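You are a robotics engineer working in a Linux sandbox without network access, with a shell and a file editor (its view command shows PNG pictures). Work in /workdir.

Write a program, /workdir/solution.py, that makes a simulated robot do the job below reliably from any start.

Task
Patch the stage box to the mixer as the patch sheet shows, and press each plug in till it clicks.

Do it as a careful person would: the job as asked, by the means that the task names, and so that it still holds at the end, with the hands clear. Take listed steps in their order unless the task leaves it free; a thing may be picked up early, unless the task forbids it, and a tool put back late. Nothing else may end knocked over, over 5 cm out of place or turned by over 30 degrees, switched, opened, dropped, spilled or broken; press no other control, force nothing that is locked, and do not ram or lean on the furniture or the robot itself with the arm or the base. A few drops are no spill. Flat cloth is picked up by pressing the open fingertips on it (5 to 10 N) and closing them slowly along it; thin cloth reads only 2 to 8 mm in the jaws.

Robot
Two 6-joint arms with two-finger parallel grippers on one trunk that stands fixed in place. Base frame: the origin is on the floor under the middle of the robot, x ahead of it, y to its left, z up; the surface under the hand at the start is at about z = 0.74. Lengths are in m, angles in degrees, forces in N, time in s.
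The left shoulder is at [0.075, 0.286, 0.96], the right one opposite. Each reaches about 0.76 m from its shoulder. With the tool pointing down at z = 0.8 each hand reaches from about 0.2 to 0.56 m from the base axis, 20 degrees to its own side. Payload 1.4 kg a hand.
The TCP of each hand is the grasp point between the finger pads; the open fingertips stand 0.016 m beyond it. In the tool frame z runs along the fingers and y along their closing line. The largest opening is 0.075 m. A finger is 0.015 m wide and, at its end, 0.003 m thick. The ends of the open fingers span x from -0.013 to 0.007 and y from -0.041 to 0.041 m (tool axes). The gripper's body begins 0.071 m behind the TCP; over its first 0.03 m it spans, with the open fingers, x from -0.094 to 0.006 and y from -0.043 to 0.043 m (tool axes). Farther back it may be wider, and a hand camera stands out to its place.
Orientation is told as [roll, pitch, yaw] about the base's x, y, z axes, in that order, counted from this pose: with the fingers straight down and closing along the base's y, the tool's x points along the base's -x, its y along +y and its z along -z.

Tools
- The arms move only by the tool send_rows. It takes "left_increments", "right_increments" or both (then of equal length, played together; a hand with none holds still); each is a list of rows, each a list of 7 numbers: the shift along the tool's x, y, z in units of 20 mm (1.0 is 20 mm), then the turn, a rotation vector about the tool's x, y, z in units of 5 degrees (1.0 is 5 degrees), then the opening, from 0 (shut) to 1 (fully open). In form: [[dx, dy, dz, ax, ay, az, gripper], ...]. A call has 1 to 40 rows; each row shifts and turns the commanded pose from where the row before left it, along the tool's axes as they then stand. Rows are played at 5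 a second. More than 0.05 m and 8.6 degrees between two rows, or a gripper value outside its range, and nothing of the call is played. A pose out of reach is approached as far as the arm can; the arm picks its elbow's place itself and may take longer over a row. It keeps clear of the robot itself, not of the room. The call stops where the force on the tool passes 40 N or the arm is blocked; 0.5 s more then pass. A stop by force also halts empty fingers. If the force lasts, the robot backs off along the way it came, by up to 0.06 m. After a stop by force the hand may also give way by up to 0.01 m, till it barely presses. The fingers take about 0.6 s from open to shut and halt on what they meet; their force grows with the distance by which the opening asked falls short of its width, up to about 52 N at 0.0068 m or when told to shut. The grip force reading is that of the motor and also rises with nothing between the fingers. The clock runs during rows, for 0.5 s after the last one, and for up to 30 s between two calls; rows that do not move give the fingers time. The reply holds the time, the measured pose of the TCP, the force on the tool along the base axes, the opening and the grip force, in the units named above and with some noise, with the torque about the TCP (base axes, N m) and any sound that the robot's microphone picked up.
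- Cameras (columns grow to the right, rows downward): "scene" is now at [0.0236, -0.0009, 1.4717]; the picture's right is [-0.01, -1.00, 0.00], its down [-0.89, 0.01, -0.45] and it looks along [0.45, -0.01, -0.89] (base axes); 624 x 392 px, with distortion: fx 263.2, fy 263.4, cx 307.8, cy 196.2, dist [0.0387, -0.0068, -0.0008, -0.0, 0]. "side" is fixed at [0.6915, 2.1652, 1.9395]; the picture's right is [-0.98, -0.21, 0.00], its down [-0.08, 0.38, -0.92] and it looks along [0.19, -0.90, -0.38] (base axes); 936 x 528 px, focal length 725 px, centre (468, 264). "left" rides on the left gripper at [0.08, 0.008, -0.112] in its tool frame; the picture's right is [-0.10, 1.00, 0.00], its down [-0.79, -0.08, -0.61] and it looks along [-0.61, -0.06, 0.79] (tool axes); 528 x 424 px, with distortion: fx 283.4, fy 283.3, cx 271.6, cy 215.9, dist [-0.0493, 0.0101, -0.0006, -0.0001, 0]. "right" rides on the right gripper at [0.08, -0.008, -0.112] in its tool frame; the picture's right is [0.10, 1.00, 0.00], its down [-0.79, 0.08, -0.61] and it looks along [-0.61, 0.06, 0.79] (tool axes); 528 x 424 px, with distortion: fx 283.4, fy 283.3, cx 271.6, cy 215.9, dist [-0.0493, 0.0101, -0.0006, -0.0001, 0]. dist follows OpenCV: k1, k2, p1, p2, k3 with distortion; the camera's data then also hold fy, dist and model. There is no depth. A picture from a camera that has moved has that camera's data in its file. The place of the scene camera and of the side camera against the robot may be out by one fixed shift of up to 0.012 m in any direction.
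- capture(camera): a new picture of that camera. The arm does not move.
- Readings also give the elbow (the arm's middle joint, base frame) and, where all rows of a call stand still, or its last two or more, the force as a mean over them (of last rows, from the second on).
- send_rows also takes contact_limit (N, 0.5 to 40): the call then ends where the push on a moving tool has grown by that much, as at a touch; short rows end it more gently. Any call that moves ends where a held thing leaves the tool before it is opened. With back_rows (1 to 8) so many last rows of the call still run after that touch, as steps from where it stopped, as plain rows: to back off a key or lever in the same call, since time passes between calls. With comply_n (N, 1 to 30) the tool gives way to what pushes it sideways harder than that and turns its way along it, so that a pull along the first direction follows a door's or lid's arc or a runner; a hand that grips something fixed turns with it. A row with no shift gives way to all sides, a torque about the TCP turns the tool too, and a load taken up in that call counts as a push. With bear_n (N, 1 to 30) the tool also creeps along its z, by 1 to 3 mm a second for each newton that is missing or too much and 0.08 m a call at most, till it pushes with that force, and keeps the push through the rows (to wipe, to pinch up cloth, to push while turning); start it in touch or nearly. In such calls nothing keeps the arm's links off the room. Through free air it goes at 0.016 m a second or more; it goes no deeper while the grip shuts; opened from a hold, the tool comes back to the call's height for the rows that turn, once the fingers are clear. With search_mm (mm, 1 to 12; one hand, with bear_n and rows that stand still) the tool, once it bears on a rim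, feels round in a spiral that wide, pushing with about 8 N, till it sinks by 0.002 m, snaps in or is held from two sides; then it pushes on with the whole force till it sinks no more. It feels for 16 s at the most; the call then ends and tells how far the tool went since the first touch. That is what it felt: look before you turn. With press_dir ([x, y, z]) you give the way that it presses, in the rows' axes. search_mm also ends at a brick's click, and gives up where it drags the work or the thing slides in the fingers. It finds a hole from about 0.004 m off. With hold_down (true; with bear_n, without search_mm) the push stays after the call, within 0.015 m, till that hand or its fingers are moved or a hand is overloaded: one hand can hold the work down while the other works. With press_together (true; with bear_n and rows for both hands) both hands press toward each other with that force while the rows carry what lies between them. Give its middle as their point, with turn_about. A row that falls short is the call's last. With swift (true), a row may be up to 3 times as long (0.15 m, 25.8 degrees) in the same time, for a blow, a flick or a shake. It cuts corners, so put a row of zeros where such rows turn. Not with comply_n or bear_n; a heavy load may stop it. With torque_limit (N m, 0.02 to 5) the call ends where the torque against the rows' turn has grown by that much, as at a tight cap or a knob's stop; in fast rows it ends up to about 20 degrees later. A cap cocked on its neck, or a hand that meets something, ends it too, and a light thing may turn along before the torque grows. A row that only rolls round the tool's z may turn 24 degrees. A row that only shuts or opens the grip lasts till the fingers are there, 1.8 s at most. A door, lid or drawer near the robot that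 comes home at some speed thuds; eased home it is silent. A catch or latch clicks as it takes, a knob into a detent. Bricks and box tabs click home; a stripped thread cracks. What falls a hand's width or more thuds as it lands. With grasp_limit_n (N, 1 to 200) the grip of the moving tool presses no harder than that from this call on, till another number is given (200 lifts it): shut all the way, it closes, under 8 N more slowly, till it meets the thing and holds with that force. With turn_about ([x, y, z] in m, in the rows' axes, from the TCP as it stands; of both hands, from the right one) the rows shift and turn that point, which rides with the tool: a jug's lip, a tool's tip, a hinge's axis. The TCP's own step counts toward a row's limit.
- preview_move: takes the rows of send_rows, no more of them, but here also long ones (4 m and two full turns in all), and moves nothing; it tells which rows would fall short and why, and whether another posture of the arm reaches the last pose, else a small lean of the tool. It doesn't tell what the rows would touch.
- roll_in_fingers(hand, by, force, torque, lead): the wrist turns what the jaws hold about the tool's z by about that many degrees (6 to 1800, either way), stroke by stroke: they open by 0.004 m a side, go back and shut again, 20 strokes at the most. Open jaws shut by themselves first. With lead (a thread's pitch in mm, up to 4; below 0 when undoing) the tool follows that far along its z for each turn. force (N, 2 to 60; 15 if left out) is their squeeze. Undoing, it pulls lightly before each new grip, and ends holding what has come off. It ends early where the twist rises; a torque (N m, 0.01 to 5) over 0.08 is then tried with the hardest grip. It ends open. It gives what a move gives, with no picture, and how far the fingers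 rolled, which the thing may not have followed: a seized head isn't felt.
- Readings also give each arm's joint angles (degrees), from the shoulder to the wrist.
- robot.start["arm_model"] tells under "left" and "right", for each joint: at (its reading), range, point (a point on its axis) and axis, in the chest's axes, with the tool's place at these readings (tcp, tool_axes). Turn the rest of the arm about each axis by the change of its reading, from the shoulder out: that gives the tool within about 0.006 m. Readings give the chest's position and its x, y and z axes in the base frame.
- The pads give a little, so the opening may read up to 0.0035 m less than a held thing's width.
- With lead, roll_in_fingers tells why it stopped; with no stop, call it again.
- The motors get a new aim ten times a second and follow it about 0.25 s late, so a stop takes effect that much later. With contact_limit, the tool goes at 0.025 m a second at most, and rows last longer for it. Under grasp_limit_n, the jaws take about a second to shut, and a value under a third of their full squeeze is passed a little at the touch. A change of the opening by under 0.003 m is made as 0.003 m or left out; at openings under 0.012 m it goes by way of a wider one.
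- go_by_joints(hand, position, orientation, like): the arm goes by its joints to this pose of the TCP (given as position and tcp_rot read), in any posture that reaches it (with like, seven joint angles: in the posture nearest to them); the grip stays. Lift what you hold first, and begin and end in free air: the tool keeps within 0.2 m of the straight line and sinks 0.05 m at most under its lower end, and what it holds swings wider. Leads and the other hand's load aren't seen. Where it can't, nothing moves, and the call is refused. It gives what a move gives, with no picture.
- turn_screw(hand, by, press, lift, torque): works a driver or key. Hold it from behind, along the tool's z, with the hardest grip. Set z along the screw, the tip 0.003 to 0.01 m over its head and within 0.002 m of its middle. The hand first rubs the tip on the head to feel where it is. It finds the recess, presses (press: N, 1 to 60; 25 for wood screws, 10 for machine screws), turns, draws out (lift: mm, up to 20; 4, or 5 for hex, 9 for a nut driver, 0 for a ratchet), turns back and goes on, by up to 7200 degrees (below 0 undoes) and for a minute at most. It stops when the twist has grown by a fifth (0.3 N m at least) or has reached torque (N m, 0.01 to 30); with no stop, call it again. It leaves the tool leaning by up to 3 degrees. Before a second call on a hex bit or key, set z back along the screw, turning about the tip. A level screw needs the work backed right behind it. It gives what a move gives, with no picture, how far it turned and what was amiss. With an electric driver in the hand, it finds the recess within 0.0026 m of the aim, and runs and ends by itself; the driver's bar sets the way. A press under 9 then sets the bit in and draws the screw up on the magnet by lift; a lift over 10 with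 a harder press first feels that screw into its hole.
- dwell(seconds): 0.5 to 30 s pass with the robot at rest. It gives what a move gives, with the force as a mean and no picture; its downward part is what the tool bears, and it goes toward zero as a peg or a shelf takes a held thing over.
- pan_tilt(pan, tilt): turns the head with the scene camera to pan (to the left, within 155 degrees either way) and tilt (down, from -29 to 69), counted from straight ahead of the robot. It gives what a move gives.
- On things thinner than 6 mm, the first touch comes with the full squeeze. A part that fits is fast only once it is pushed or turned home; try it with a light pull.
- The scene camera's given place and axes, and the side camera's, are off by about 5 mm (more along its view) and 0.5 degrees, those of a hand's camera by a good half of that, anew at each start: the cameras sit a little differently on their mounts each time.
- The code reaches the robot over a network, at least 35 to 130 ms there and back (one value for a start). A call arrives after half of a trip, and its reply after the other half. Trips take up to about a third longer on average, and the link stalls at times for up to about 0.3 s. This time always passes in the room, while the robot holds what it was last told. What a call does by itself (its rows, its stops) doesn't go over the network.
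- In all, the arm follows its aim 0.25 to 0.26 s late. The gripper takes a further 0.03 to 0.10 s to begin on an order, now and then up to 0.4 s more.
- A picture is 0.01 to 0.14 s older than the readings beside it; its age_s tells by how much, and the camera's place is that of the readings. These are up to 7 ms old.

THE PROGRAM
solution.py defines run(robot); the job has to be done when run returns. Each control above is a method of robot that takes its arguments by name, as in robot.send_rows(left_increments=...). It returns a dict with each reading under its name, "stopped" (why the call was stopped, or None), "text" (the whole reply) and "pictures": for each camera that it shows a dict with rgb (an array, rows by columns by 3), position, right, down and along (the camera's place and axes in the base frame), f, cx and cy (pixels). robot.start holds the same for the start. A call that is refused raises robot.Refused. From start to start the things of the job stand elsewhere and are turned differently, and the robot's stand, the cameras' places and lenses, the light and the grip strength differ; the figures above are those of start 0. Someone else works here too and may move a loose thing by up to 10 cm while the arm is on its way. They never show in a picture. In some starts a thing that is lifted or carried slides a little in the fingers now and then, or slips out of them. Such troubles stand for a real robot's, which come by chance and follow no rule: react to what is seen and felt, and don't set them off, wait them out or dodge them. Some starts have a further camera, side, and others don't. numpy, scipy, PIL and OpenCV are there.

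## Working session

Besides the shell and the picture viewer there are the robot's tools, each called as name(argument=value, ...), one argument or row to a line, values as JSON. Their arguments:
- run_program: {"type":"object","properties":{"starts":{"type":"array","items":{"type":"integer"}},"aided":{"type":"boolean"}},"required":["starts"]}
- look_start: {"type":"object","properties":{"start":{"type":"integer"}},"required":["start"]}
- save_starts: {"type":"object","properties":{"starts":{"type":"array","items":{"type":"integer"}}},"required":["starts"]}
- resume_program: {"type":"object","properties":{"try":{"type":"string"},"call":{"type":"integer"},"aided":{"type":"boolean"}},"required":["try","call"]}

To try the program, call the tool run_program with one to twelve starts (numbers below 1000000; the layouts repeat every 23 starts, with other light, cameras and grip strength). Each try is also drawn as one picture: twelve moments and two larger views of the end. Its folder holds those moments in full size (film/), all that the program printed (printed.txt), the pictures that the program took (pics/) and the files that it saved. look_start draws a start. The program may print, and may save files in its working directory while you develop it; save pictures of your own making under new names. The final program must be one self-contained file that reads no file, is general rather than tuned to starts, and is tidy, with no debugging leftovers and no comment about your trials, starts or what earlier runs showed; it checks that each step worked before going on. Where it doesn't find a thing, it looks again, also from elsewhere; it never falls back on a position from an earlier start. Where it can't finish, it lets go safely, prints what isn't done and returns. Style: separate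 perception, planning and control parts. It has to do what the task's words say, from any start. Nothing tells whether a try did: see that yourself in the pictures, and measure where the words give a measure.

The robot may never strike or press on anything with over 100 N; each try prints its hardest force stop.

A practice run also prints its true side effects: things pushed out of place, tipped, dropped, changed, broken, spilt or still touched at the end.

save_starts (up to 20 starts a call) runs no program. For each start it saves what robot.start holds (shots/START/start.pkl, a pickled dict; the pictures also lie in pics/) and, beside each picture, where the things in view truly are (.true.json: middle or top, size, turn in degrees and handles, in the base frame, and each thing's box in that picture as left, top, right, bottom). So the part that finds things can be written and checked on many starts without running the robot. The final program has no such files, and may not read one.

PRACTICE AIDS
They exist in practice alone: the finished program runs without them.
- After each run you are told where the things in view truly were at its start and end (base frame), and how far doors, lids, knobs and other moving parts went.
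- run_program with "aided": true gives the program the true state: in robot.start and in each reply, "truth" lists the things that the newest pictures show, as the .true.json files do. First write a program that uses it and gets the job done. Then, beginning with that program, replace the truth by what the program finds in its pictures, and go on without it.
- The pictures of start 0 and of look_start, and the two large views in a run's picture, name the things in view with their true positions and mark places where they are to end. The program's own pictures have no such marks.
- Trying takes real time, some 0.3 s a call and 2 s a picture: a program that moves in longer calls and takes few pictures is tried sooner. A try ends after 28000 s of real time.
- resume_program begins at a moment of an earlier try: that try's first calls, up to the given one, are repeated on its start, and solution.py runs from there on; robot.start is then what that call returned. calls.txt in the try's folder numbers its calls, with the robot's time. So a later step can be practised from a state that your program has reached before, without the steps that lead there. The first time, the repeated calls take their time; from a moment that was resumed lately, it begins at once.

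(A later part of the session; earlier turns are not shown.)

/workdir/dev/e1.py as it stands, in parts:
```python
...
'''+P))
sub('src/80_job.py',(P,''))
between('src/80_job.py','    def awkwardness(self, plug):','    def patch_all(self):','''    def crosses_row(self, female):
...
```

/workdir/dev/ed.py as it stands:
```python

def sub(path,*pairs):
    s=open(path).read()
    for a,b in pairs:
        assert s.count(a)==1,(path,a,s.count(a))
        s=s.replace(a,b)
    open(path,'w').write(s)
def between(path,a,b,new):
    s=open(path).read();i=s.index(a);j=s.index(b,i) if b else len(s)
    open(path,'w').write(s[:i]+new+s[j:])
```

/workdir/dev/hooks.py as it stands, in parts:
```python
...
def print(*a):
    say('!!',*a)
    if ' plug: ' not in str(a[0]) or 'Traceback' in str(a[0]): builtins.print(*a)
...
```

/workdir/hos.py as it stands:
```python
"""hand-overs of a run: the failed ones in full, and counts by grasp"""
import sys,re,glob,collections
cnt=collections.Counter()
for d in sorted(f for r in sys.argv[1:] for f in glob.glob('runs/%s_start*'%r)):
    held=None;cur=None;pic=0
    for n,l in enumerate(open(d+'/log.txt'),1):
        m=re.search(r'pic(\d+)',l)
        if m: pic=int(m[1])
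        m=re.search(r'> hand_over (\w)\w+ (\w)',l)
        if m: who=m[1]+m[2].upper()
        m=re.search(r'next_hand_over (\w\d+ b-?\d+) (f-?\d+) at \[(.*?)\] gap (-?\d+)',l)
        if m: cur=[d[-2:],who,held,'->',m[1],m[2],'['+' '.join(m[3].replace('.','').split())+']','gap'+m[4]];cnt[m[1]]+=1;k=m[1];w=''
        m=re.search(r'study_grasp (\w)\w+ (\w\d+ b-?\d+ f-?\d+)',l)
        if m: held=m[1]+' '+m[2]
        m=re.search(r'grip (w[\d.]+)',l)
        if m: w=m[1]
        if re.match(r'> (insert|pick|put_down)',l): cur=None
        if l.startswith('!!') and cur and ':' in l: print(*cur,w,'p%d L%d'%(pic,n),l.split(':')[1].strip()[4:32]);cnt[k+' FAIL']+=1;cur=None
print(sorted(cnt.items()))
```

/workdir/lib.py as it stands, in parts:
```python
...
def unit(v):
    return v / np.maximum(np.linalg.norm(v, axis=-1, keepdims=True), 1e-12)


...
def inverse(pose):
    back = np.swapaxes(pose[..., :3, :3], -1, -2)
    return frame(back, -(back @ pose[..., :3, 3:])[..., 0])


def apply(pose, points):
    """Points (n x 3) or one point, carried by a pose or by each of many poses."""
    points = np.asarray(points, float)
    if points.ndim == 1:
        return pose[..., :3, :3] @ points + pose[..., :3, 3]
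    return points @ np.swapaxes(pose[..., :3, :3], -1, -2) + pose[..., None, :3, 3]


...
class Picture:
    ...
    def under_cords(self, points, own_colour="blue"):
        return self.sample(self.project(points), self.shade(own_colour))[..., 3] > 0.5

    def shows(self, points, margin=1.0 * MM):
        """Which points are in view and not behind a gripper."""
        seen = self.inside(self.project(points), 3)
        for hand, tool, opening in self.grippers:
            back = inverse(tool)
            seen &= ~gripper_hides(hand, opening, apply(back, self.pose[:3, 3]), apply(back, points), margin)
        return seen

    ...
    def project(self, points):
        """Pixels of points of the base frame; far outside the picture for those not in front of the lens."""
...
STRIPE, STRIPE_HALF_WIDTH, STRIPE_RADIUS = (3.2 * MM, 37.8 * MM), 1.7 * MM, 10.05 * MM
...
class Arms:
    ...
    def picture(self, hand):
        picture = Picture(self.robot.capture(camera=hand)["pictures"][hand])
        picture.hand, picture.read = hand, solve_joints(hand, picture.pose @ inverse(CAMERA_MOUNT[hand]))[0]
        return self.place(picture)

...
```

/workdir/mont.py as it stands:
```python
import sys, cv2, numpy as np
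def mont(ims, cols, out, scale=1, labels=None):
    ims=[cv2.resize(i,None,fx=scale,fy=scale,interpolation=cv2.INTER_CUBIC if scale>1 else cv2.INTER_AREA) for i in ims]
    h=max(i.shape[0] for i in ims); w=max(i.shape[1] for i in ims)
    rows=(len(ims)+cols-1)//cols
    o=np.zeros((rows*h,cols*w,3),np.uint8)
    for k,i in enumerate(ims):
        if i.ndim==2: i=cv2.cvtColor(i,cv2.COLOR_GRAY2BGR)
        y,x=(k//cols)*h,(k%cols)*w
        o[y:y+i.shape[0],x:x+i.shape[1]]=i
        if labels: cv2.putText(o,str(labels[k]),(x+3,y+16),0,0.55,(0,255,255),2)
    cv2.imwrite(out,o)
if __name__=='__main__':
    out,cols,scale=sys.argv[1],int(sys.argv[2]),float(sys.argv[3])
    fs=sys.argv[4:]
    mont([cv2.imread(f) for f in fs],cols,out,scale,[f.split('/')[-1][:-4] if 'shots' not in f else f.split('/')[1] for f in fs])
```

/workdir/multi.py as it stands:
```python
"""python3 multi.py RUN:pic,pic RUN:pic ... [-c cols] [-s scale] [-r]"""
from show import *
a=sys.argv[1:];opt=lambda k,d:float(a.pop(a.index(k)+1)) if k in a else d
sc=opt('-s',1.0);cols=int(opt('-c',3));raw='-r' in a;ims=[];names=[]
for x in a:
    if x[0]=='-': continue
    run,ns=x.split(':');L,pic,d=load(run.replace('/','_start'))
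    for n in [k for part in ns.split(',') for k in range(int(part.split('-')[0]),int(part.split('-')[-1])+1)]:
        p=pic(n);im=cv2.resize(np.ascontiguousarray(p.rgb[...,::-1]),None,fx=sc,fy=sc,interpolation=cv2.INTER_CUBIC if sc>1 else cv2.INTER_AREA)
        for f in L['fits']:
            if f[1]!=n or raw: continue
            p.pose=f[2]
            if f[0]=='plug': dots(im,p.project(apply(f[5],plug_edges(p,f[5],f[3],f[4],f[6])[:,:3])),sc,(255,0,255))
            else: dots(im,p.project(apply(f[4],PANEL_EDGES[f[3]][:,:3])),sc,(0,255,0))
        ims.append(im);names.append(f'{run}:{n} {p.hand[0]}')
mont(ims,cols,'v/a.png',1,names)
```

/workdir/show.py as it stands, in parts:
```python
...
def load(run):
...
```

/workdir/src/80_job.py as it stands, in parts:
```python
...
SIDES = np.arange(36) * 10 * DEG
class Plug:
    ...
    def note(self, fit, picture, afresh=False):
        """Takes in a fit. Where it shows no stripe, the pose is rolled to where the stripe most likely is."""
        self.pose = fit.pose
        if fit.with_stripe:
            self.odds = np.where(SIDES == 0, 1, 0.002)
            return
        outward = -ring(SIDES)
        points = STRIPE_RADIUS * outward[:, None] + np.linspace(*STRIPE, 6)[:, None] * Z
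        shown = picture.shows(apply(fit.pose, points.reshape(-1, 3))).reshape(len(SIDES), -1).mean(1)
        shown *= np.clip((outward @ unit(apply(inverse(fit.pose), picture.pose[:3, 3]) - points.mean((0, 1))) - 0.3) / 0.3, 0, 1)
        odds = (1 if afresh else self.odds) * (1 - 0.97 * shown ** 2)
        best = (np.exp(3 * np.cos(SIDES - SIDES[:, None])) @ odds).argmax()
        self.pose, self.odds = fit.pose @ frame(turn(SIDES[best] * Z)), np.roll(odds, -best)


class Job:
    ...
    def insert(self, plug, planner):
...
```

```bash
cd /workdir && python3 - <<'E'
import sys;sys.path.insert(0,'dev')
from ed import *
sub('src/80_job.py',('''        shown = picture.shows(apply(fit.pose, points.reshape(-1, 3))).reshape(len(SIDES), -1).mean(1)
        shown *= np.clip((outward @ unit(apply(inverse(fit.pose), picture.pose[:3, 3]) - points.mean((0, 1))) - 0.3) / 0.3, 0, 1)
''','''        shown = (picture.shows(points) & ~picture.under_cords(points, self.colour)).reshape(len(SIDES), -1).mean(1)
        shown *= np.clip((outward @ unit(apply(inverse(fit.pose), picture.pose[:3, 3]) * (1, 1, 0)) - 0.2) / 0.25, 0, 1)
'''),('''        points = STRIPE_RADIUS * outward[:, None] + np.linspace(*STRIPE, 6)[:, None] * Z
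''','''        points = apply(fit.pose, (STRIPE_RADIUS * outward[:, None] + np.linspace(*STRIPE, 6)[:, None] * Z).reshape(-1, 3))
'''))
E
cat t61.py; cat src/60_space.py
```

```text
from show import *
import re,glob
np.set_printoptions(precision=1,suppress=True,linewidth=200)
IDX={'red':(0,2),'blue':(1,0),'yellow':(2,5),'green':(4,1),'orange':(5,4)};SC=np.r_[[1000]*3,[1/DEG]*3]
rows=[]
PRI=[((1,1,5),2),((.4,.4,5),4),((.4,.4,3),6)]
for d in sorted(glob.glob('runs/032_start*')):
    L,pic,_=load(d[5:]);txt=open(d+'/log.txt').read();txt=txt[txt.rindex('> inspect'):]
    for n,name in re.findall(r'pic(\d+) (mixer|stage box) share',txt):
        p=pic(int(n));kind=KINDS[name=='mixer'];pf=fit_panel(p,name,L['panels'][name],5*MM,0.7*DEG)
        for col in IDX:
            home=socket_pose(pf.pose,IDX[col][kind=='male'])@shift(z=NOSE_LENGTH[kind]-HOME_DEPTH[kind]);r=[]
            for sh,t in PRI:
                S=springs(np.array(sh)*MM,t*DEG);f=fit_plug(p,col,kind,home,S,with_nose=False);s=step_between(home,f.pose)*SC
                r.append([f.share,f.count,f.with_stripe,s[2],s[3],s[4],np.sqrt(np.linalg.inv(f.information+S)[2,2])*1000])
            rows.append((d[-2:],n,col[0]+kind[0].upper(),np.array(r)))
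pickle.dump(rows,open('/tmp/insp.pkl','wb'))
for kind in 'FM':
  for j in range(len(PRI)):
    A=np.array([r[3][j] for r in rows if r[2][1]==kind and (r[0],r[2]) not in(('64','oF'),('62','rM'))]);k=(A[:,0]>.7)&(A[:,2]>0)
    print(kind,PRI[j],k.sum(),len(k),'h',np.percentile(A[k,3],[0,10,50,90,100]),'rx',np.percentile(A[k,4],[0,50,100]),'ry',np.percentile(A[k,5],[0,50,100]),'sd',np.percentile(A[k,6],[10,50,90]))
for r in rows:
    if r[3][:,3].max()>1.8: print(*r[:3],r[3][1],r[3][2,3:])
# ======================================================================================================================
# Planning: free space and routes
# ======================================================================================================================

ROBOT_BODY = [Solid(box_corners((-0.3, 0.166), (-0.5, 0.5), (0.78, 0.862))),
              Solid(box_corners((-0.3, 0.12), (-0.42, 0.42), (0.86, 1.02))),
              Solid(box_corners((-0.3, 0.07), (-0.1, 0.1), (0.5, 1.6)))]
PANEL_SOLIDS = {name: Solid(box_corners(PANEL_X[name], (-PANEL_HALF_WIDTH, PANEL_HALF_WIDTH), (-PANEL_HEIGHT, 0)))
                for name in PANELS}
KNOBS = box_corners((-52 * MM, -77 * MM, -107 * MM, -122 * MM, -137 * MM), SOCKET_Y, (-1 * MM,))
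PLUG_SPINE = np.linspace(-5 * MM, TAIL - 5 * MM, 6)[:, None] * Z
CORD_LENGTH = 0.42
HELD_OPENING = 19 * MM
JOINT_STIFFNESS = np.array([80, 80, 80, 10, 10, 10])
PARKING = {hand: solve_joints(hand, frame(tool_rotation(0, -10, 0), (0.27, 0.4 * SIDE[hand], 1.02)))[0] for hand in HANDS}

# The point to which a held plug's cord leads, and how far from there the plug's tail may be taken.
Leash = namedtuple("Leash", "point length")


def ramp(value, good, bad):
    """0 at a good value and better, 1 at a bad one, and growing as a square."""
    return np.maximum((value - good) / (bad - good), 0) ** 2


@lru_cache(maxsize=None)
def gripper_points(hand, millimetres):
    return np.vstack([solid.points for solid in gripper_solids(hand, millimetres)])


class Posture:
    """An arm at many joint angles (n x 6): points on its gripper, and balls that stand for its links and its load."""

    def __init__(self, hand, joints, opening, grasp=None):
        self.hand, self.joints, self.opening = hand, np.atleast_2d(joints), opening
        self.tool, links = arm_links(hand, self.joints)
        self.points = apply(self.tool, gripper_points(hand, round(opening / MM)))
        _, elbow, root, end, wrist = np.moveaxis(links, 1, 0)
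        self.balls = np.stack([elbow, wrist] + [root + share * (end - root) for share in np.linspace(0, 1, 7)], 1)
        self.radii = np.array([0.045, 0.042] + [0.04] * 7)
        self.load = self.balls[:, :0] if grasp is None else apply(self.tool @ inverse(grasp), PLUG_SPINE)
        self.balls = np.concatenate([self.balls, self.load], 1)
        self.radii = np.r_[self.radii, [PLUG_RADIUS] * self.load.shape[1]]

    def gap_to_points(self, points, radii=0.0):
        return (gripper_gap(self.hand, self.opening, apply(inverse(self.tool), points)) - radii).min(-1)

    def gap_to_arm(self, other):
        apart = np.linalg.norm(self.balls[:, :, None] - other.balls[:, None], axis=-1) - self.radii[:, None] - other.radii
        gaps = [apart.min((1, 2))]
        near = np.linalg.norm(self.tool[:, :3, 3] - other.tool[:, :3, 3], axis=-1).min() < 0.42
        for a, b in ((self, other), (other, self)):
            gaps += [a.gap_to_points(b.balls, b.radii)] + ([a.gap_to_points(b.points)] if near else [])
        return np.min(np.broadcast_arrays(*gaps), 0)


class Room:
    """What stands in the arms' way: the table, the panels, the sheet, the plugs that are in and the robot's trunk."""

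    def __init__(self, calibration):
        self.calibration = calibration
        self.sheet = Solid(box_corners((0.56, 0.9), (-0.4, 0.3), (0.7, 1.08)))
        self.seated = []

    def keep_off_sheet(self, pose=None):
        """Takes the sheet for a tent at a pose, or for one that fills the space behind the stage box."""
        if pose is None:
            wedge = [(x + 0.3 * z, y, z) for x in (0.075, 0.3) for y in (-0.3, 0.3) for z in (-0.05, 0.28)]
            self.sheet = Solid(apply(self.calibration.panel("stage box"), wedge))
        else:
            face = apply(pose, box_corners(SHEET_X, SHEET_Y, [5 * MM]))
            self.sheet = Solid(np.vstack([face, face + 0.3 * X]))

    def gap(self, posture):
        """The arm's distance from everything but the table. The robot keeps off its own body by its joints as read."""
        as_read = forward(posture.hand, self.calibration.read_joints(posture.hand, posture.joints))
        solids = [(posture.tool @ inverse(as_read), solid) for solid in ROBOT_BODY] + [(np.eye(4), self.sheet)]
        solids += [(self.calibration.panel(name), PANEL_SOLIDS[name]) for name in self.calibration.place_of]
        gaps = []
        for pose, solid in solids:
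            gaps.append(solid.gap(apply(inverse(pose), posture.points)).min(1))
            gaps.append((solid.gap(apply(inverse(pose), posture.balls)) - posture.radii).min(1))
        bumps = [apply(plug.socket(self.calibration), PLUG_SPINE) for plug in self.seated]
        bumps += [apply(self.calibration.panel("mixer"), KNOBS)] if "mixer" in self.calibration.place_of else []
        if bumps:
            bumps = np.vstack(bumps)
            gaps.append(posture.gap_to_points(bumps, PLUG_RADIUS))
            gaps.append((np.linalg.norm(posture.balls[:, :, None] - bumps, axis=-1).min(2) - posture.radii).min(1) - PLUG_RADIUS)
        return np.min(gaps, 0)

    def gap_to_cords(self, points):
        """Roughly how far points are from the cords that rise from seated plugs and arch between them."""
        cords = [np.full(3, np.inf)]
        for plug in self.seated:
            start, end = (apply(end.socket(self.calibration), TAIL * Z) for end in (plug, plug.partner))
            shares = (0, 0.15, 0.3, 0.45) if plug.partner in self.seated else (0,)
            cords += [start] + [start + 0.04 * Z + share * (end - start) for share in shares]
        return np.linalg.norm(points[..., None, :] - cords, axis=-1).min(-1)

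    def gap_to_panels(self, points):
        return np.min([PANEL_SOLIDS[name].gap(apply(inverse(self.calibration.panel(name)), points)) for name in PANELS], 0)

    def ground(self, point):
        """The height of what lies under a point."""
        table = self.calibration.table()
        return table + PANEL_HEIGHT * (self.gap_to_panels(np.r_[point[:2], table + 0.02]) < 0)

    def height(self, posture, tips=True):
        """The arm's height over the table, with or without its fingertips."""
        counted = tips | (gripper_points(posture.hand, round(posture.opening / MM))[:, 2] < -20 * MM)
        lowest = np.minimum(posture.points[:, counted, 2].min(1), (posture.balls[..., 2] - posture.radii).min(1))
        return lowest - self.calibration.table()

    def depth_in_cords(self, posture):
        """How deep the gripper is in the space in which cords lie and arch."""
        depth, points = 0.05 - self.height(posture), np.concatenate([posture.points, posture.load], 1)
        for plug in self.seated:
            offset = points - plug.socket(self.calibration)[:3, 3]
            depth = np.maximum(depth, np.minimum(0.145 - offset[..., 2], 0.14 - np.hypot(offset[..., 0], offset[..., 1])).max(1))
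        return np.maximum(depth, 0)

    def pushing_aim(self, hand, pose, point, force):
        """The aim, in joints as read, at which the soft arm stands at a pose and pushes with a force through a point of
        its tool; and how far that aim keeps from the robot's body, into which the robot would not follow it."""
        joints = self.calibration.read_joints(hand, solve_joints(hand, pose)[0])
        points = apply(forward(hand, joints + 1e-5 * np.eye(7, 6, -1)), point)
        aim = np.clip(joints + (points[1:] - points[0]) @ force / 1e-5 / JOINT_STIFFNESS, JOINT_LOW, JOINT_HIGH)
        gripper = Posture(hand, aim, HELD_OPENING).points
        return aim, min(solid.gap(gripper).min() for solid in ROBOT_BODY)


def joint_line(a, b, step):
    count = max(1, int(np.ceil(np.abs((b - a) * (1.5, 1.5, 1.5, 1, 1, 1)).max() / step)))
    return a + np.arange(1, count + 1)[:, None] / count * (b - a)


def plan_route(room, hand, start, goal, opening, other, grasp=None, leash=None):
    """Joint angles to pass through on the way to the goal, clear of the room and of the other arm's posture."""
    def measures(joints):
        posture = Posture(hand, joints, opening, grasp)
        gap = np.minimum(np.minimum(room.gap(posture), room.height(posture)), posture.gap_to_arm(other))
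        overreach = np.zeros(len(gap))
        if leash is not None:
            tails = apply(posture.tool @ inverse(grasp), TAIL * Z)
            overreach = np.maximum(np.linalg.norm(tails - leash.point, axis=-1) - leash.length + 0.01, 0)
        return gap, room.depth_in_cords(posture), overreach

    def raised(pose, height):
        """The pose lifted to a height, and pointed outward as far as the arm needs to get there."""
        across = unit(np.cross(pose[:3, 3] - arm_base(hand), Z))
        poses = frame(turn_about(across, np.arange(0, 50, 8) * DEG) @ pose[:3, :3], pose[:3, 3] + max(height - pose[2, 3], 0.02) * Z)
        return poses[np.argmax(solve_joints(hand, poses)[1] > 5 * DEG)]

    end_gaps, _, end_overreach = measures(np.array([start, goal]))
    first, last = forward(hand, start), forward(hand, goal)
    middle, table = forward(hand, (start + goal) / 2), room.calibration.table()
    drawn_back = first @ shift(z=-0.06), last @ shift(z=-0.06)
    options = [[], drawn_back[:1], drawn_back[1:]]
    for height in table + np.array([0.15, 0.22, 0.29]):
        options += [[raised(first, height)], [raised(last, height)], [raised(middle, height)],
                    [raised(first, height), raised(last, height)]]
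    random, plain = np.random.default_rng(0), len(options)
    for poses in [[middle], [first, last], drawn_back[:1], drawn_back, [first], [first, middle, last]] * 20:
        options.append([frame(position=random.normal((0, 0.03 * SIDE[hand], 0.05), 0.05)) @ pose
                        @ frame(turn(random.normal(0, 0.2, 3))) for pose in poses])
    best, least = None, np.inf
    for number, vias in enumerate(options):
        if number >= plain and least < np.inf and not best[1]:
            break
        joints, margins = solve_joints(hand, np.array(vias).reshape(-1, 4, 4))
        corners = [start, *joints, goal]
        length = np.linalg.norm(np.diff(corners, axis=0), axis=1).sum()
        if (margins < 3 * DEG).any() or length > least:
            continue
        path = np.vstack([joint_line(a, b, 5 * DEG) for a, b in zip(corners, corners[1:])])
        gap, depth, overreach = measures(path)
        tools = forward(hand, path)
        allowed = np.min([max(end_gap, -5 * MM) + 0.15 * separation(end, tools)[0] - 2 * MM
                          for end, end_gap in zip((first, last), end_gaps)] + [np.full(len(path), 0.025)], 0)
        stretch = max(overreach.max() - end_overreach.max(), 0)
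        crowding = np.maximum(allowed - gap, 0).max()
        sideways = np.linalg.norm(np.diff(np.vstack([first[:2, 3], tools[:, :2, 3]]), axis=0), axis=1)
        cost = length + depth @ (1.5 + 400 * sideways) + 60 * stretch + 200 * crowding
        if (gap > np.minimum(allowed, 6 * MM)).all() and cost < least:
            best, least = (corners[1:], crowding > 5 * MM or stretch > 0.02), cost
    if best is None:
        raise Trouble(f"no free way for the {hand} arm")
    return best[0]


def plan_giving_way(room, hand, tool, lag, other, random):
    """Joint angles at which a hand is turned far the way that a cord has pulled it, so that the cord can slide off."""
    wish = 0.02 * unit(lag[0]), 55 * DEG * unit(unit(lag[1]) + random.normal(0, 0.3, 3))
    changes = random.normal(0, 1, (2, 500, 3)) * random.uniform(0, 1, (500, 1))
    poses = frame(turn(wish[1] + 0.5 * changes[1]) @ tool[:3, :3], tool[:3, 3] + wish[0] + 0.03 * changes[0])
    joints, margins = solve_joints(hand, poses)
    posture = Posture(hand, joints, LEAVING_OPENING)
    gap = np.minimum(np.minimum(room.gap(posture), room.height(posture)), posture.gap_to_arm(other))
    return joints[np.argmin(np.linalg.norm(changes, axis=(0, 2)) + 9 * ramp(gap, 0.015, 0.005) + 9 * ramp(margins, 8 * DEG, 3 * DEG))]


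GAZE = unit(np.array([-0.33, 0, 0.94]))


def camera_views(hand, target, distance, rotations):
    """Tool poses, one for each rotation, that show a point above the fingers in the hand's picture."""
    return frame(rotations, target - rotations @ CAMERA_MOUNT[hand][:3, 3] - distance * (rotations @ GAZE))


def plan_view(room, hand, target, distance, rotation, other, roll_weight=0.3):
    """Joint angles for a look at a point, as near as may be to the wished distance and tool rotation, and their cost."""
    random = np.random.default_rng(0)
    turns = np.vstack([np.zeros(3), random.normal(0, 1, (600, 3)) * random.uniform(0.05, 0.5, (600, 1))])
    farther = np.r_[0, random.uniform(0, 1, 600) ** 3 * 0.12]
    rotations = rotation @ turn(turns)
    joints, margins = solve_joints(hand, camera_views(hand, target, (distance + farther)[:, None], rotations))
    costs = (np.linalg.norm(rotations @ GAZE - rotation @ GAZE, axis=1) + roll_weight * np.linalg.norm(turns, axis=1)
             + 5 * farther + ramp(margins, 15 * DEG, 4 * DEG))
    order = [k for k in np.argsort(costs)[:120] if margins[k] > 6 * DEG]
    if not order:
        return None, np.inf
    posture = Posture(hand, joints[order], FULL_OPENING)
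    gap = np.minimum(np.minimum(room.gap(posture), room.height(posture)), posture.gap_to_arm(other))
    costs = np.where(gap > 0.02, costs[order] + 10 * room.depth_in_cords(posture), np.inf)
    return joints[order[costs.argmin()]], costs.min()
```

```bash
cd /workdir && cat src/12_gripper.py src/30_panels.py; cat mkresume.py dev/b1.py dev/b2.py
```

```text
class Solid:
    """A convex solid: its bounding planes, and points on its edges."""

    def __init__(self, corners, spacing=0.02):
        corners = np.asarray(corners, float)
        hull = ConvexHull(corners)
        self.planes = np.unique(hull.equations.round(5), axis=0)
        touching = np.abs(corners @ self.planes[:, :3].T + self.planes[:, 3]) < 1e-4
        lines = [(a, b) for i, a in enumerate(corners) for j, b in enumerate(corners[:i])
                 if (touching[i] & touching[j]).sum() >= 2]
        self.points = np.vstack([corners] + [np.linspace(a, b, 2 + int(np.linalg.norm(b - a) / spacing))[1:-1]
                                             for a, b in lines])

    def gap(self, points):
        """A lower bound on the distance of points from the solid, negative inside."""
        return (points @ self.planes[:, :3].T + self.planes[:, 3]).max(-1)


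def box_corners(x, y, z):
    return np.array([(a, b, c) for a in x for b in y for c in z], float)


FULL_OPENING = 75 * MM
FINGERTIP = 16 * MM
CAMERA_MOUNT = {"left": step_pose([0.08018, 0.00765, -0.11135, -0.49633, -0.54757, 1.60148]),
                "right": step_pose([0.08079, -0.00806, -0.11138, -0.53319, -0.48375, 1.41534])}
FINGER_SECTIONS = [((-4, 7), (0, 2.5), (16,)), ((-29, 7), (0.5, 7.5), (-12,)), ((-61, 7), (2, 22), (-47,)),
                   ((-86, 7), (3, 24), (-66,))]


@lru_cache(maxsize=None)
def gripper_solids(hand, millimetres):
    """Fingers, body and camera of a gripper in its tool frame, for an opening in whole millimetres."""
    sections = [box_corners(*section) + millimetres / 2 * Y for section in FINGER_SECTIONS]
    parts = [np.vstack(part) * (1, side, 1) for side in (-1, 1) for part in (sections[:2], sections[1:])]
    parts += [box_corners((-94, 7), (-50, 50), (-86, -64)), box_corners((-80, -8), (-36, 36), (-160, -86))]
    solids = [Solid(part * MM, 0.012 if k in (0, 2) else 0.02) for k, part in enumerate(parts)]
    camera = apply(CAMERA_MOUNT[hand], box_corners((-14, 14), (-14, 14), (-26, 2)) * MM)
    stalk = box_corners((-10, 80), (-5, 5), (-128, -116)) * MM + 8 * MM * SIDE[hand] * Y
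    return solids + [Solid(stalk), Solid(camera)]


def gripper_gap(hand, opening, points):
    """How far points, given in the tool frame, are from the gripper."""
    return np.min([solid.gap(points) for solid in gripper_solids(hand, round(opening / MM))], 0)


@lru_cache(maxsize=None)
def gripper_planes(hand, millimetres):
    """The planes of a gripper's solids in one array; those with fewer planes repeat some."""
    solids = gripper_solids(hand, millimetres)
    return np.array([np.resize(solid.planes, (max(len(solid.planes) for solid in solids), 4)) for solid in solids])


def gripper_hides(hand, opening, eye, points, margin):
    """Whether the gripper, grown by a margin, lies between the eye and each point; all in the tool frame."""
    planes = gripper_planes(hand, round(opening / MM))
    start = planes[..., :3] @ eye + planes[..., 3] - margin
    apart = start.max(1) > 14 * MM
    rate = planes[apart, :, :3] @ (points - eye).T
    crossing = -start[apart, :, None] / np.where(np.abs(rate) < 1e-9, 1e-9, rate)
    enter = np.maximum(np.where(rate < 0, crossing, 0).max(1), 0)
    return (enter < np.minimum(np.where(rate >= 0, crossing, 1).min(1), 1)).any(0)


# ======================================================================================================================
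# Perception: the mixer and the stage box
# ======================================================================================================================
# A panel's frame lies in its top, in the middle of its row of sockets: z up, the white marks toward -x.

PANELS = ("mixer", "stage box")
SOCKET_NAMES = {"mixer": "123456", "stage box": "ABCDEF"}
SOCKET_PITCH = 44 * MM
SOCKET_Y = (2.5 - np.arange(6)) * SOCKET_PITCH
PANEL_HEIGHT, PANEL_HALF_WIDTH, FLANGE_HEIGHT = 52 * MM, 142 * MM, 0.9 * MM
PANEL_X = {"mixer": (-155 * MM, 25 * MM), "stage box": (-58 * MM, 25 * MM)}
NOMINAL_TABLE = 0.74


def panel_edges(name):
    edges = Edges()
    for y in SOCKET_Y:
        edges.add_rectangle(np.array([-12.85 * MM, y, 1.6 * MM]), 2.25 * MM * X, 2.5 * MM * Y, 1.5 * MM)
        if name == "mixer":
            edges.add_rectangle(np.array([-29.8 * MM, y, 0]), 8.5 * MM * X, 15 * MM * Y, 3 * MM)
            edges.add_circle(np.array([-51.8 * MM, y, 9.2 * MM]), 5.1 * MM, 10, mix=(1, -0.5, -0.5), weight=0.7)
            edges.add_circle(np.array([-76.8 * MM, y, 9.2 * MM]), 5.1 * MM, 10, mix=(-1, 0, 1), weight=0.7)
        else:
            for side in (-1, 1):
                corner = np.array([0, y + side * 13.6 * MM, FLANGE_HEIGHT])
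                edges.add_line(corner - 13 * MM * X, corner + 13 * MM * X, 4 * MM, side * Y, mix=(-2, 0, 2), weight=0.7)
    if name == "stage box":
        edges.add_rectangle(np.array([-36.8 * MM, 0, 0]), 17 * MM * X, 138 * MM * Y, 4 * MM, mix=(0.7, 0.3, 0))
        edges.add_line((25 * MM, -0.135, 0), (25 * MM, 0.135, 0), 8 * MM, X, mix=(1, 0, 0), weight=0.3)
    return edges.table()


PANEL_EDGES = {name: panel_edges(name) for name in PANELS}


def panel_sketch(name, pitch):
    """A rough drawing of the far part of a panel's top, from x = 22 mm toward the robot."""
    scale = 4
    sketch = np.zeros((scale * (112 if name == "mixer" else 80), scale * 284, 3), np.float32)
    sketch[:] = (0.27, 0.27, 0.29) if name == "mixer" else (0.2, 0.35, 0.65)

    def patch(x, y, length, width, colour):
        corners = [(round(scale * (142 - y + k * width / 2)), round(scale * (22 - x + k * length / 2))) for k in (-1, 1)]
        cv2.rectangle(sketch, *corners, colour, -1)

    if name == "stage box":
        patch(-37, 0, 34, 276, (0.9,) * 3)
    for y in SOCKET_Y / MM:
        patch(0, y, 31, 27, (0.2,) * 3)
        patch(0, y, 16, 16, (0.05,) * 3)
        patch(-13, y, 5, 5, (0.9,) * 3)
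        if name == "mixer":
            patch(-30, y, 17, 30, (0.9,) * 3)
            patch(-30, y, 11, 8, (0.55,) * 3)
        else:
            patch(-31, y, 13, 10, (0.6,) * 3)
            patch(-47, y, 7, 22, (0.7,) * 3)
    return cv2.resize(sketch, None, fx=MM / scale / pitch, fy=MM / scale / pitch, interpolation=cv2.INTER_AREA)


def panel_candidates(picture, name, height, count=4):
    """Poses at which a panel's sketch matches the picture best."""
    pitch, x_range, y_range = 2.5 * MM, (-0.3, 0.27), (-0.45, 0.45)

    def detail(image):
        both = np.dstack([image.min(2), image[..., 2] - image[..., 0]])
        return both - cv2.GaussianBlur(both, (0, 0), 5)

    sketch = detail(panel_sketch(name, pitch))
    found = []
    for yaw in np.arange(-16, 17, 4) * DEG:
        for rise in (-0.012, 0, 0.012):
            plane = frame(turn(yaw * Z), (0.45, -0.05, height + rise))
            flat, seen = picture.flatten(plane, x_range, y_range, pitch, picture.tones)
            seen = cv2.erode(seen.astype(np.uint8), np.ones((7, 7), np.uint8))
            match = cv2.matchTemplate(detail(flat) * seen[..., None], sketch, cv2.TM_CCORR)
            for _ in range(2):
                _, value, _, (column, row) = cv2.minMaxLoc(match)
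                cv2.circle(match, (column, row), 8, 0, -1)
                found.append((value, plane @ shift(x_range[1] - row * pitch - 22 * MM,
                                                   y_range[1] - column * pitch - PANEL_HALF_WIDTH)))
    best = []
    for _, pose in sorted(found, key=lambda item: -item[0]):
        if all(np.linalg.norm(pose[:2, 3] - other[:2, 3]) > 0.02 for other in best):
            best.append(pose)
    return best[:count]


def fit_panel(picture, name, pose, shift_spread, turn_spread):
    """Fits a panel near a pose that is known to within the given spreads."""
    def model(at):
        edges = PANEL_EDGES[name]
        points, on_knob = apply(at, edges[:, :3]), edges[:, 2] > 5 * MM
        return edges[picture.shows(points, 2 * MM) & (on_knob | ~picture.under_cords(points))]

    reaches = (9, 6, 4, 3, 2, 2) if shift_spread > 3 * MM else (5, 3, 2, 2)
    return fit_pose(picture, model, pose, springs(shift_spread, turn_spread), reaches)


def find_panel(picture, name, height):
    """Finds a panel anywhere in a picture, or None where it cannot be told from one that is a socket farther along."""
    def best(poses, spread):
        return max((fit_panel(picture, name, pose, spread, 4 * DEG) for pose in poses), key=lambda fit: fit.merit)

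    fit = best(panel_candidates(picture, name, height), 0.02)
    for _ in range(3):
        rival = best([fit.pose @ shift(y=k * SOCKET_PITCH) for k in (-2, -1, 1, 2)], 3 * MM)
        if rival.merit < fit.merit - 8:
            return fit if fit.share > 0.6 and fit.count > 80 else None
        fit = max(fit, rival, key=lambda fit: fit.merit)
    return None


def off_by_a_socket(picture, name, fit):
    """Whether the panel fits the picture better one socket farther along."""
    return any(fit_panel(picture, name, fit.pose @ shift(y=k * SOCKET_PITCH), 2 * MM, 0.7 * DEG).merit > fit.merit + 12 for k in (-1, 1))


def socket_pose(panel, index):
    """The pose of a plug that is home in a socket."""
    return panel @ shift(0, SOCKET_Y[index], FLANGE_HEIGHT)


"""python3 mkresume.py RUN pic body.py: a dev program that rebuilds the job's state at a picture and runs body(job,P)"""
from show import *
import base64,re,os
L,pic,d=load(sys.argv[1]);n=int(sys.argv[2]);log=open(d+'/log.txt').read();log=log[:log.index('pic%d '%(n+1))] if 'pic%d '%(n+1) in log else log
cal=dict(L['cal']);first={}
for i,nm in enumerate(re.findall(r'add_sight pic\d+ \w+ (mixer|stage box).*NEW PLACE',log)): first[nm]=i
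cal['place_of']=first
poses={'%s %s plug'%(f[3],f[4]):f[5] for f in L['fits'] if f[0]=='plug' and f[1]<=n}
seated=re.findall(r'> drive_home (\w+ \w+ plug)',log)
blob=base64.b64encode(pickle.dumps((cal,poses,seated)))
src=open('dev/hooks.py').read()+open(sys.argv[3]).read()+'''
def _run(robot):
    import base64
    cal,poses,seated=pickle.loads(base64.b64decode(%r));job=Job(robot);job.calibration.__dict__.update(cal);job.room.keep_off_sheet();P={}
    for col,a,b in [('red','A','3'),('blue','B','1'),('yellow','C','6'),('green','E','2'),('orange','F','5')]:
        ends=[Plug(col,'female',a),Plug(col,'male',b)];ends[0].partner,ends[1].partner=ends[::-1];job.plugs+=ends
        for e in ends: e.pose=poses.get(str(e));P[col[0]+e.kind[0].upper()]=e
    job.room.seated=[p for s in dict.fromkeys(seated) for p in job.plugs if str(p)==s]
    for h in HANDS: job.arms.grips[h]=0 if job.arms.opening(h)<0.022 else job.arms.opening(h)
    body(job,P)
'''%blob
open('dev/_resume.py','w').write(src);os.system('python3 build.py dev/_resume.py')
def body(job,P):
    wrap(Job,'travel',lambda s,r,h,*a,**k:(s.arms.robot.capture(camera='side' if 'side' in s.arms.robot.start['pictures'] or 0 else 'scene') and 'shot') if s.arms.tool(h)[2,3]>1.2 else '')
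    wrap(Job,'lift_clear',lambda s,r,*a:s.arms.robot.capture(camera='scene') and 'shot')
    for _ in range(2):
        p=min(job.loose_plugs(),key=job.awkwardness);job.patch(p);job.arms.robot.capture(camera='scene')
def body(job,P):
    job.arms.grips['right']=0;job.hand='left';job.held=grasp_pose(FRONT,113*DEG,30*DEG)
    say('w',job.arms.opening('right'))
    job.arms.picture('right');job.arms.picture('left');job.arms.robot.capture(camera='scene')
    job.let_go('right');say('w',job.arms.opening('right'))
    job.arms.picture('right');job.arms.picture('left');job.arms.robot.capture(camera='scene')
    job.travel('right',PARKING['right'],stride=1)
    job.arms.picture('left');job.arms.robot.capture(camera='scene')
```

```bash
cd /workdir && cat dev/ed.py && python3 hos.py 032 | tail -30 | cut -c1-200; grep -n "pic15[7-9]\|pic1[6-9][0-9]\|pic2[0-2][0-9]\|^!!\|^> " runs/032_start77/log.txt | sed -n '/pic157/,$p' | grep -v "scan pic[0-9]* $" | cut -c1-150 | head -50
```

```text
def sub(path,*pairs):
    s=open(path).read()
    for a,b in pairs:
        assert s.count(a)==1,(path,a,s.count(a))
        s=s.replace(a,b)
    open(path,'w').write(s)
def between(path,a,b,new):
    s=open(path).read();i=s.index(a);j=s.index(b,i) if b else len(s)
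    open(path,'w').write(s[:i]+new+s[j:])
59 rM r N5 b-98 f-177 -> R32 b19 f30 [329 -85 943] gap9 w33.1 p115 L461 left hand missed the red mal
61 oF l N1 b90 f-13 -> R32 b19 f0 [333 203 953] gap6  p57 L197 right hand does not see the 
61 rM r N5 b-89 f-169 -> R32 b19 f-15 [459 143 1000] gap8 w22.0 p117 L448 left hand missed the red mal
61 rM r N5 b-93 f-161 -> R32 b19 f-15 [459 11 971] gap9 w2.8 p120 L459 left hand missed the red mal
61 rM r N5 b-97 f-146 -> R32 b19 f-15 [469 150 971] gap8 w2.8 p123 L470 left hand missed the red mal
61 yM l N6 b-112 f-27 -> R32 b19 f0 [404 231 928] gap6  p135 L515 left arm was held up on its 
61 yM l N6 b-112 f-27 -> R32 b19 f-45 [446 -26 999] gap7  p135 L524 left arm was held up on its 
61 yM l N6 b-112 f-27 -> R32 b19 f0 [520 104 1004] gap6  p135 L533 left arm was held up on its 
61 yM l N6 b-112 f-27 -> R32 b19 f0 [396 109 915] gap6  p135 L548 left arm was held up on its 
61 bM l N4 b107 f-30 -> R34 b32 f-15 [336 111 941] gap7  p156 L637 blue male plug is no longer 
61 bM l N4 b105 f-31 -> R34 b32 f-15 [473 -8 966] gap6  p158 L644 right hand does not see the 
61 bM l N3 b102 f-29 -> R34 b32 f-15 [424 239 916] gap7  p160 L651 right hand does not see the 
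62 rF r N8 b102 f-13 -> R32 b19 f-15 [335 -170 973] gap6 w33.3 p112 L442 left hand missed the red fem
62 rM r N7 b-138 f-31 -> R32 b19 f45 [425 22 1070] gap8  p140 L544 red male plug is not in the 
63 bM r R34 b20 f-33 -> R34 b32 f15 [519 -91 984] gap13  p154 L623 right hand does not see the 
64 bM l N3 b95 f172 -> R32 b19 f0 [539 -199 1002] gap4 w25.3 p170 L655 right hand missed the blue m
65 oM l N3 b122 f179 -> R36 b45 f45 [471 -244 978] gap11 w4.2 p61 L202 right hand missed the orange
65 rM r R35 b99 f-166 -> N7 b-140 f30 [360 -47 1048] gap8  p140 L550 right arm was held up on its
66 oF r R36 b40 f16 -> R32 b19 f15 [315 135 940] gap5  p55 L188 right hand does not see the 
66 oF l N0 b89 f0 -> R32 b19 f15 [476 84 971] gap5  p57 L195 right hand does not see the 
66 oF l N0 b89 f0 -> R32 b19 f15 [334 281 952] gap5  p59 L202 right hand does not see the 
73 bM r R32 b20 f-57 -> R32 b19 f0 [399 172 919] gap11 w0.0 p177 L831 right hand missed the blue m
77 rM r N5 b-88 f-23 -> R32 b19 f30 [483 76 990] gap9  p117 L440 right arm was held up on its
81 oF l N6 b114 f3 -> R32 b19 f0 [377 89 974] gap8 w32.6 p57 L196 right hand missed the orange
81 oF l N6 b114 f4 -> R32 b19 f0 [492 13 964] gap8 w30.7 p60 L207 right hand missed the orange
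81 oF l N6 b115 f2 -> R36 b45 f30 [274 170 905] gap8 w30.6 p63 L218 right hand missed the orange
[('N6 b-100', 4), ('N6 b-120', 3), ('N7 b-140', 17), ('N7 b-140 FAIL', 1), ('R32 b19', 63), ('R32 b19 FAIL', 19), ('R34 b32', 45), ('R34 b32 FAIL', 4), ('R36 b45', 61), ('R36 b45 FAIL', 2)]
608:  pic157 right fit green male share 0.01 n0 sc-0.4 fr1.00 st0 [-5.7 -5.6 -1.9 -2.4  2.7  0. ] BAD
609:  pic157 mixer share 0.86 n19/22 [-0.7  0.9 -1.3 -0.4  0.1 -0.2]
610:  pic157 stage box share 0.90 n26/29 [ 0.   0.2 -2.6 -1.2  0.  -0.5]
621:!! green male plug: the green male plug is nowhere to be seen
622:> recover green male plug call1039 t1318 cpu107
623:> pick green male plug call1039 t1318 cpu107
626:  pic168 right fit green male share 0.04 n2 sc-0.4 fr0.87 st0 [-0.6 -1.9 -1.7  0.9  2.1 -0. ] BAD
627:  pic168 mixer share 0.00 n0/0 [0. 0. 0. 0. 0. 0.]
628:  pic168 stage box share 0.00 n0/0 [0. 0. 0. 0. 0. 0.]
639:!! green male plug: the green male plug is nowhere to be seen
640:> recover green male plug call1069 t1365 cpu112
641:> pick green male plug call1069 t1365 cpu112
644:  pic179 right fit green male share 0.07 n3 sc-0.4 fr1.02 st0 [-7.4 -5.3 -3.2  0.1  3.3 -0.1] BAD
645:  pic179 mixer share 0.98 n77/78 [-0.9  0.3 -0.3 -0.4  0.3 -0.1]
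646:  pic179 stage box share 0.95 n117/122 [-2.2 -2.4  0.7 -0.9  0.5 -0.5]
659:!! green male plug: the green male plug is nowhere to be seen
660:> recover green male plug call1101 t1420 cpu117
661:> pick green male plug call1101 t1420 cpu117
664:  pic190 right fit green male share 0.04 n2 sc-0.4 fr1.02 st0 [-6.5 -3.1 -7.1 -0.9 -2.  -0. ] BAD
665:  pic190 mixer share 0.97 n76/78 [-1.5  0.3 -0.3 -0.4  0.2 -0. ]
666:  pic190 stage box share 0.95 n117/123 [-3.  -2.5  0.5 -1.   0.6 -0.5]
677:!! green male plug: the green male plug is nowhere to be seen
678:> recover green male plug call1136 t1477 cpu121
679:> pick green male plug call1136 t1477 cpu121
682:  pic201 right fit green male share 0.01 n1 sc-0.6 fr1.06 st0 [ 1.7  1.   1.2 -0.2  1.5 -0. ] BAD
683:  pic201 mixer share 0.98 n71/73 [-0.1 -0.7 -0.4 -0.3  0.3 -0.3]
684:  pic201 stage box share 0.93 n110/118 [-2.  -4.3  0.9 -0.8  0.7 -0.8]
695:!! green male plug: the green male plug is nowhere to be seen
696:> recover green male plug call1167 t1529 cpu126
697:> pick green male plug call1167 t1529 cpu126
700:  pic212 right fit green male share 0.02 n1 sc-0.4 fr0.86 st0 [-4.2 -1.6 10.   0.2  2.3 -0. ] BAD
701:  pic212 mixer share 0.96 n69/72 [-1.   0.1 -0.1 -0.3  0.4  0.1]
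702:  pic212 stage box share 0.93 n82/89 [-1.2 -1.3 -0.1 -0.9  0.3 -0.4]
711:  scan pic220 gm[535 -81 798]
713:  scan pic221 gm[ 582 -124  750]
714:  pic221 mixer share 0.80 n58/73 [-0.1  0.7  0.9 -0.1  0.2  0.1]
715:  pic221 stage box share 0.92 n114/124 [-0.3  0.7  1.3 -0.1 -0.7  0.1]
718:!! green male plug: the green male plug is nowhere to be seen
719:> recover green male plug call1201 t1587 cpu133
720:> pick green male plug call1201 t1587 cpu133
724:  scan pic224 gm[ 581 -129  751]
725:  pic224 mixer share 0.00 n0/0 [0. 0. 0. 0. 0. 0.]
726:  pic224 stage box share 0.61 n20/32 [ 0.4  1.2  2.5 -0.5 -0.2 -0.3]
728: pic225 right fit green male share 0.92 n73 sc3.5 fr0.76 st1 [ 0.8  0.1  0.3  0.3 -0.8  0.8] 
730: pic226 right fit green male share 0.88 n70 sc3.4 fr0.76 st1 [ 1.  -2.3 -1.9 -0.6 -1.1 -0.4] 
732: pic227 right fit green male share 0.87 n47 sc2.8 fr1.13 st1 [-0.3  0.8 -0.2  0.1  0.7 -0.9] 
734:> hand_over green male plug call1220 t1613 cpu135
736: pic228 right fit green male share 0.84 n48 sc3.0 fr1.24 st1 [-0.1  0.1 -0.7  0.2  0.6 -0.6] 
738: pic229 left fit green male share 0.96 n32 sc3.7 fr0.92 st0 [ 2.8  0.9 -3.2 -0.3  0.2  0.7] 
744:> hand_over green male plug call1256 t1658 cpu137
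```

```bash
cd /workdir && python3 - <<'E'
from show import *
L,pic,d=load('032_start77')
pt=np.array([0.582,-0.125,0.75]);o=[]
for n in range(157,226):
    p=pic(n)
    if p.shows(pt[None])[0]: o.append(n);print(n,p.hand[0],(p.pose[:3,3]*1000).round(),p.project(pt).round(),end=' | ')
E
python3 multi.py 032/77:159,220,221,224 -c 2
```

```text
158 r [ 252. -394. 1042.] [478. 239.] | 159 r [ 163. -350. 1054.] [457. 287.] | 165 r [ 256. -134. 1055.] [ 84. 214.] | 167 r [ 383. -276. 1043.] [338. 155.] | 169 r [ 251. -394. 1043.] [477. 237.] | 170 r [ 164. -349. 1054.] [458. 288.] | 172 r [ 358. -314. 1045.] [383. 199.] | 175 r [ 175. -112. 1060.] [ 22. 223.] | 178 l [ 282.   94. 1059.] [336. 239.] | 179 r [ 272. -437.  971.] [453. 298.] | 180 r [ 252. -395. 1042.] [477. 239.] | 181 r [ 164. -349. 1053.] [458. 288.] | 183 r [ 360. -316. 1048.] [383. 197.] | 186 r [ 174. -112. 1059.] [ 21. 221.] | 189 l [ 285.   94. 1057.] [335. 238.] | 191 r [ 252. -395. 1044.] [477. 239.] | 197 r [ 350. -160. 1046.] [175. 127.] | 201 r [ 262. -433.  962.] [468. 276.] | 202 r [ 252. -395. 1042.] [477. 239.] | 206 r [ 382. -294. 1043.] [365. 156.] | 211 l [ 301.  114. 1059.] [300. 240.] | 212 r [ 300. -427.  970.] [474. 329.] | 213 r [ 252. -394. 1043.] [478. 237.] | 217 r [ 409. -294. 1043.] [371. 141.] | 220 l [ 289.   79. 1040.] [290. 216.] | 221 r [ 431. -261. 1032.] [197. 100.] | 224 r [477.   4. 911.] [246. 114.] | 225 r [ 487. -266.  862.] [270. 155.] | 
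```

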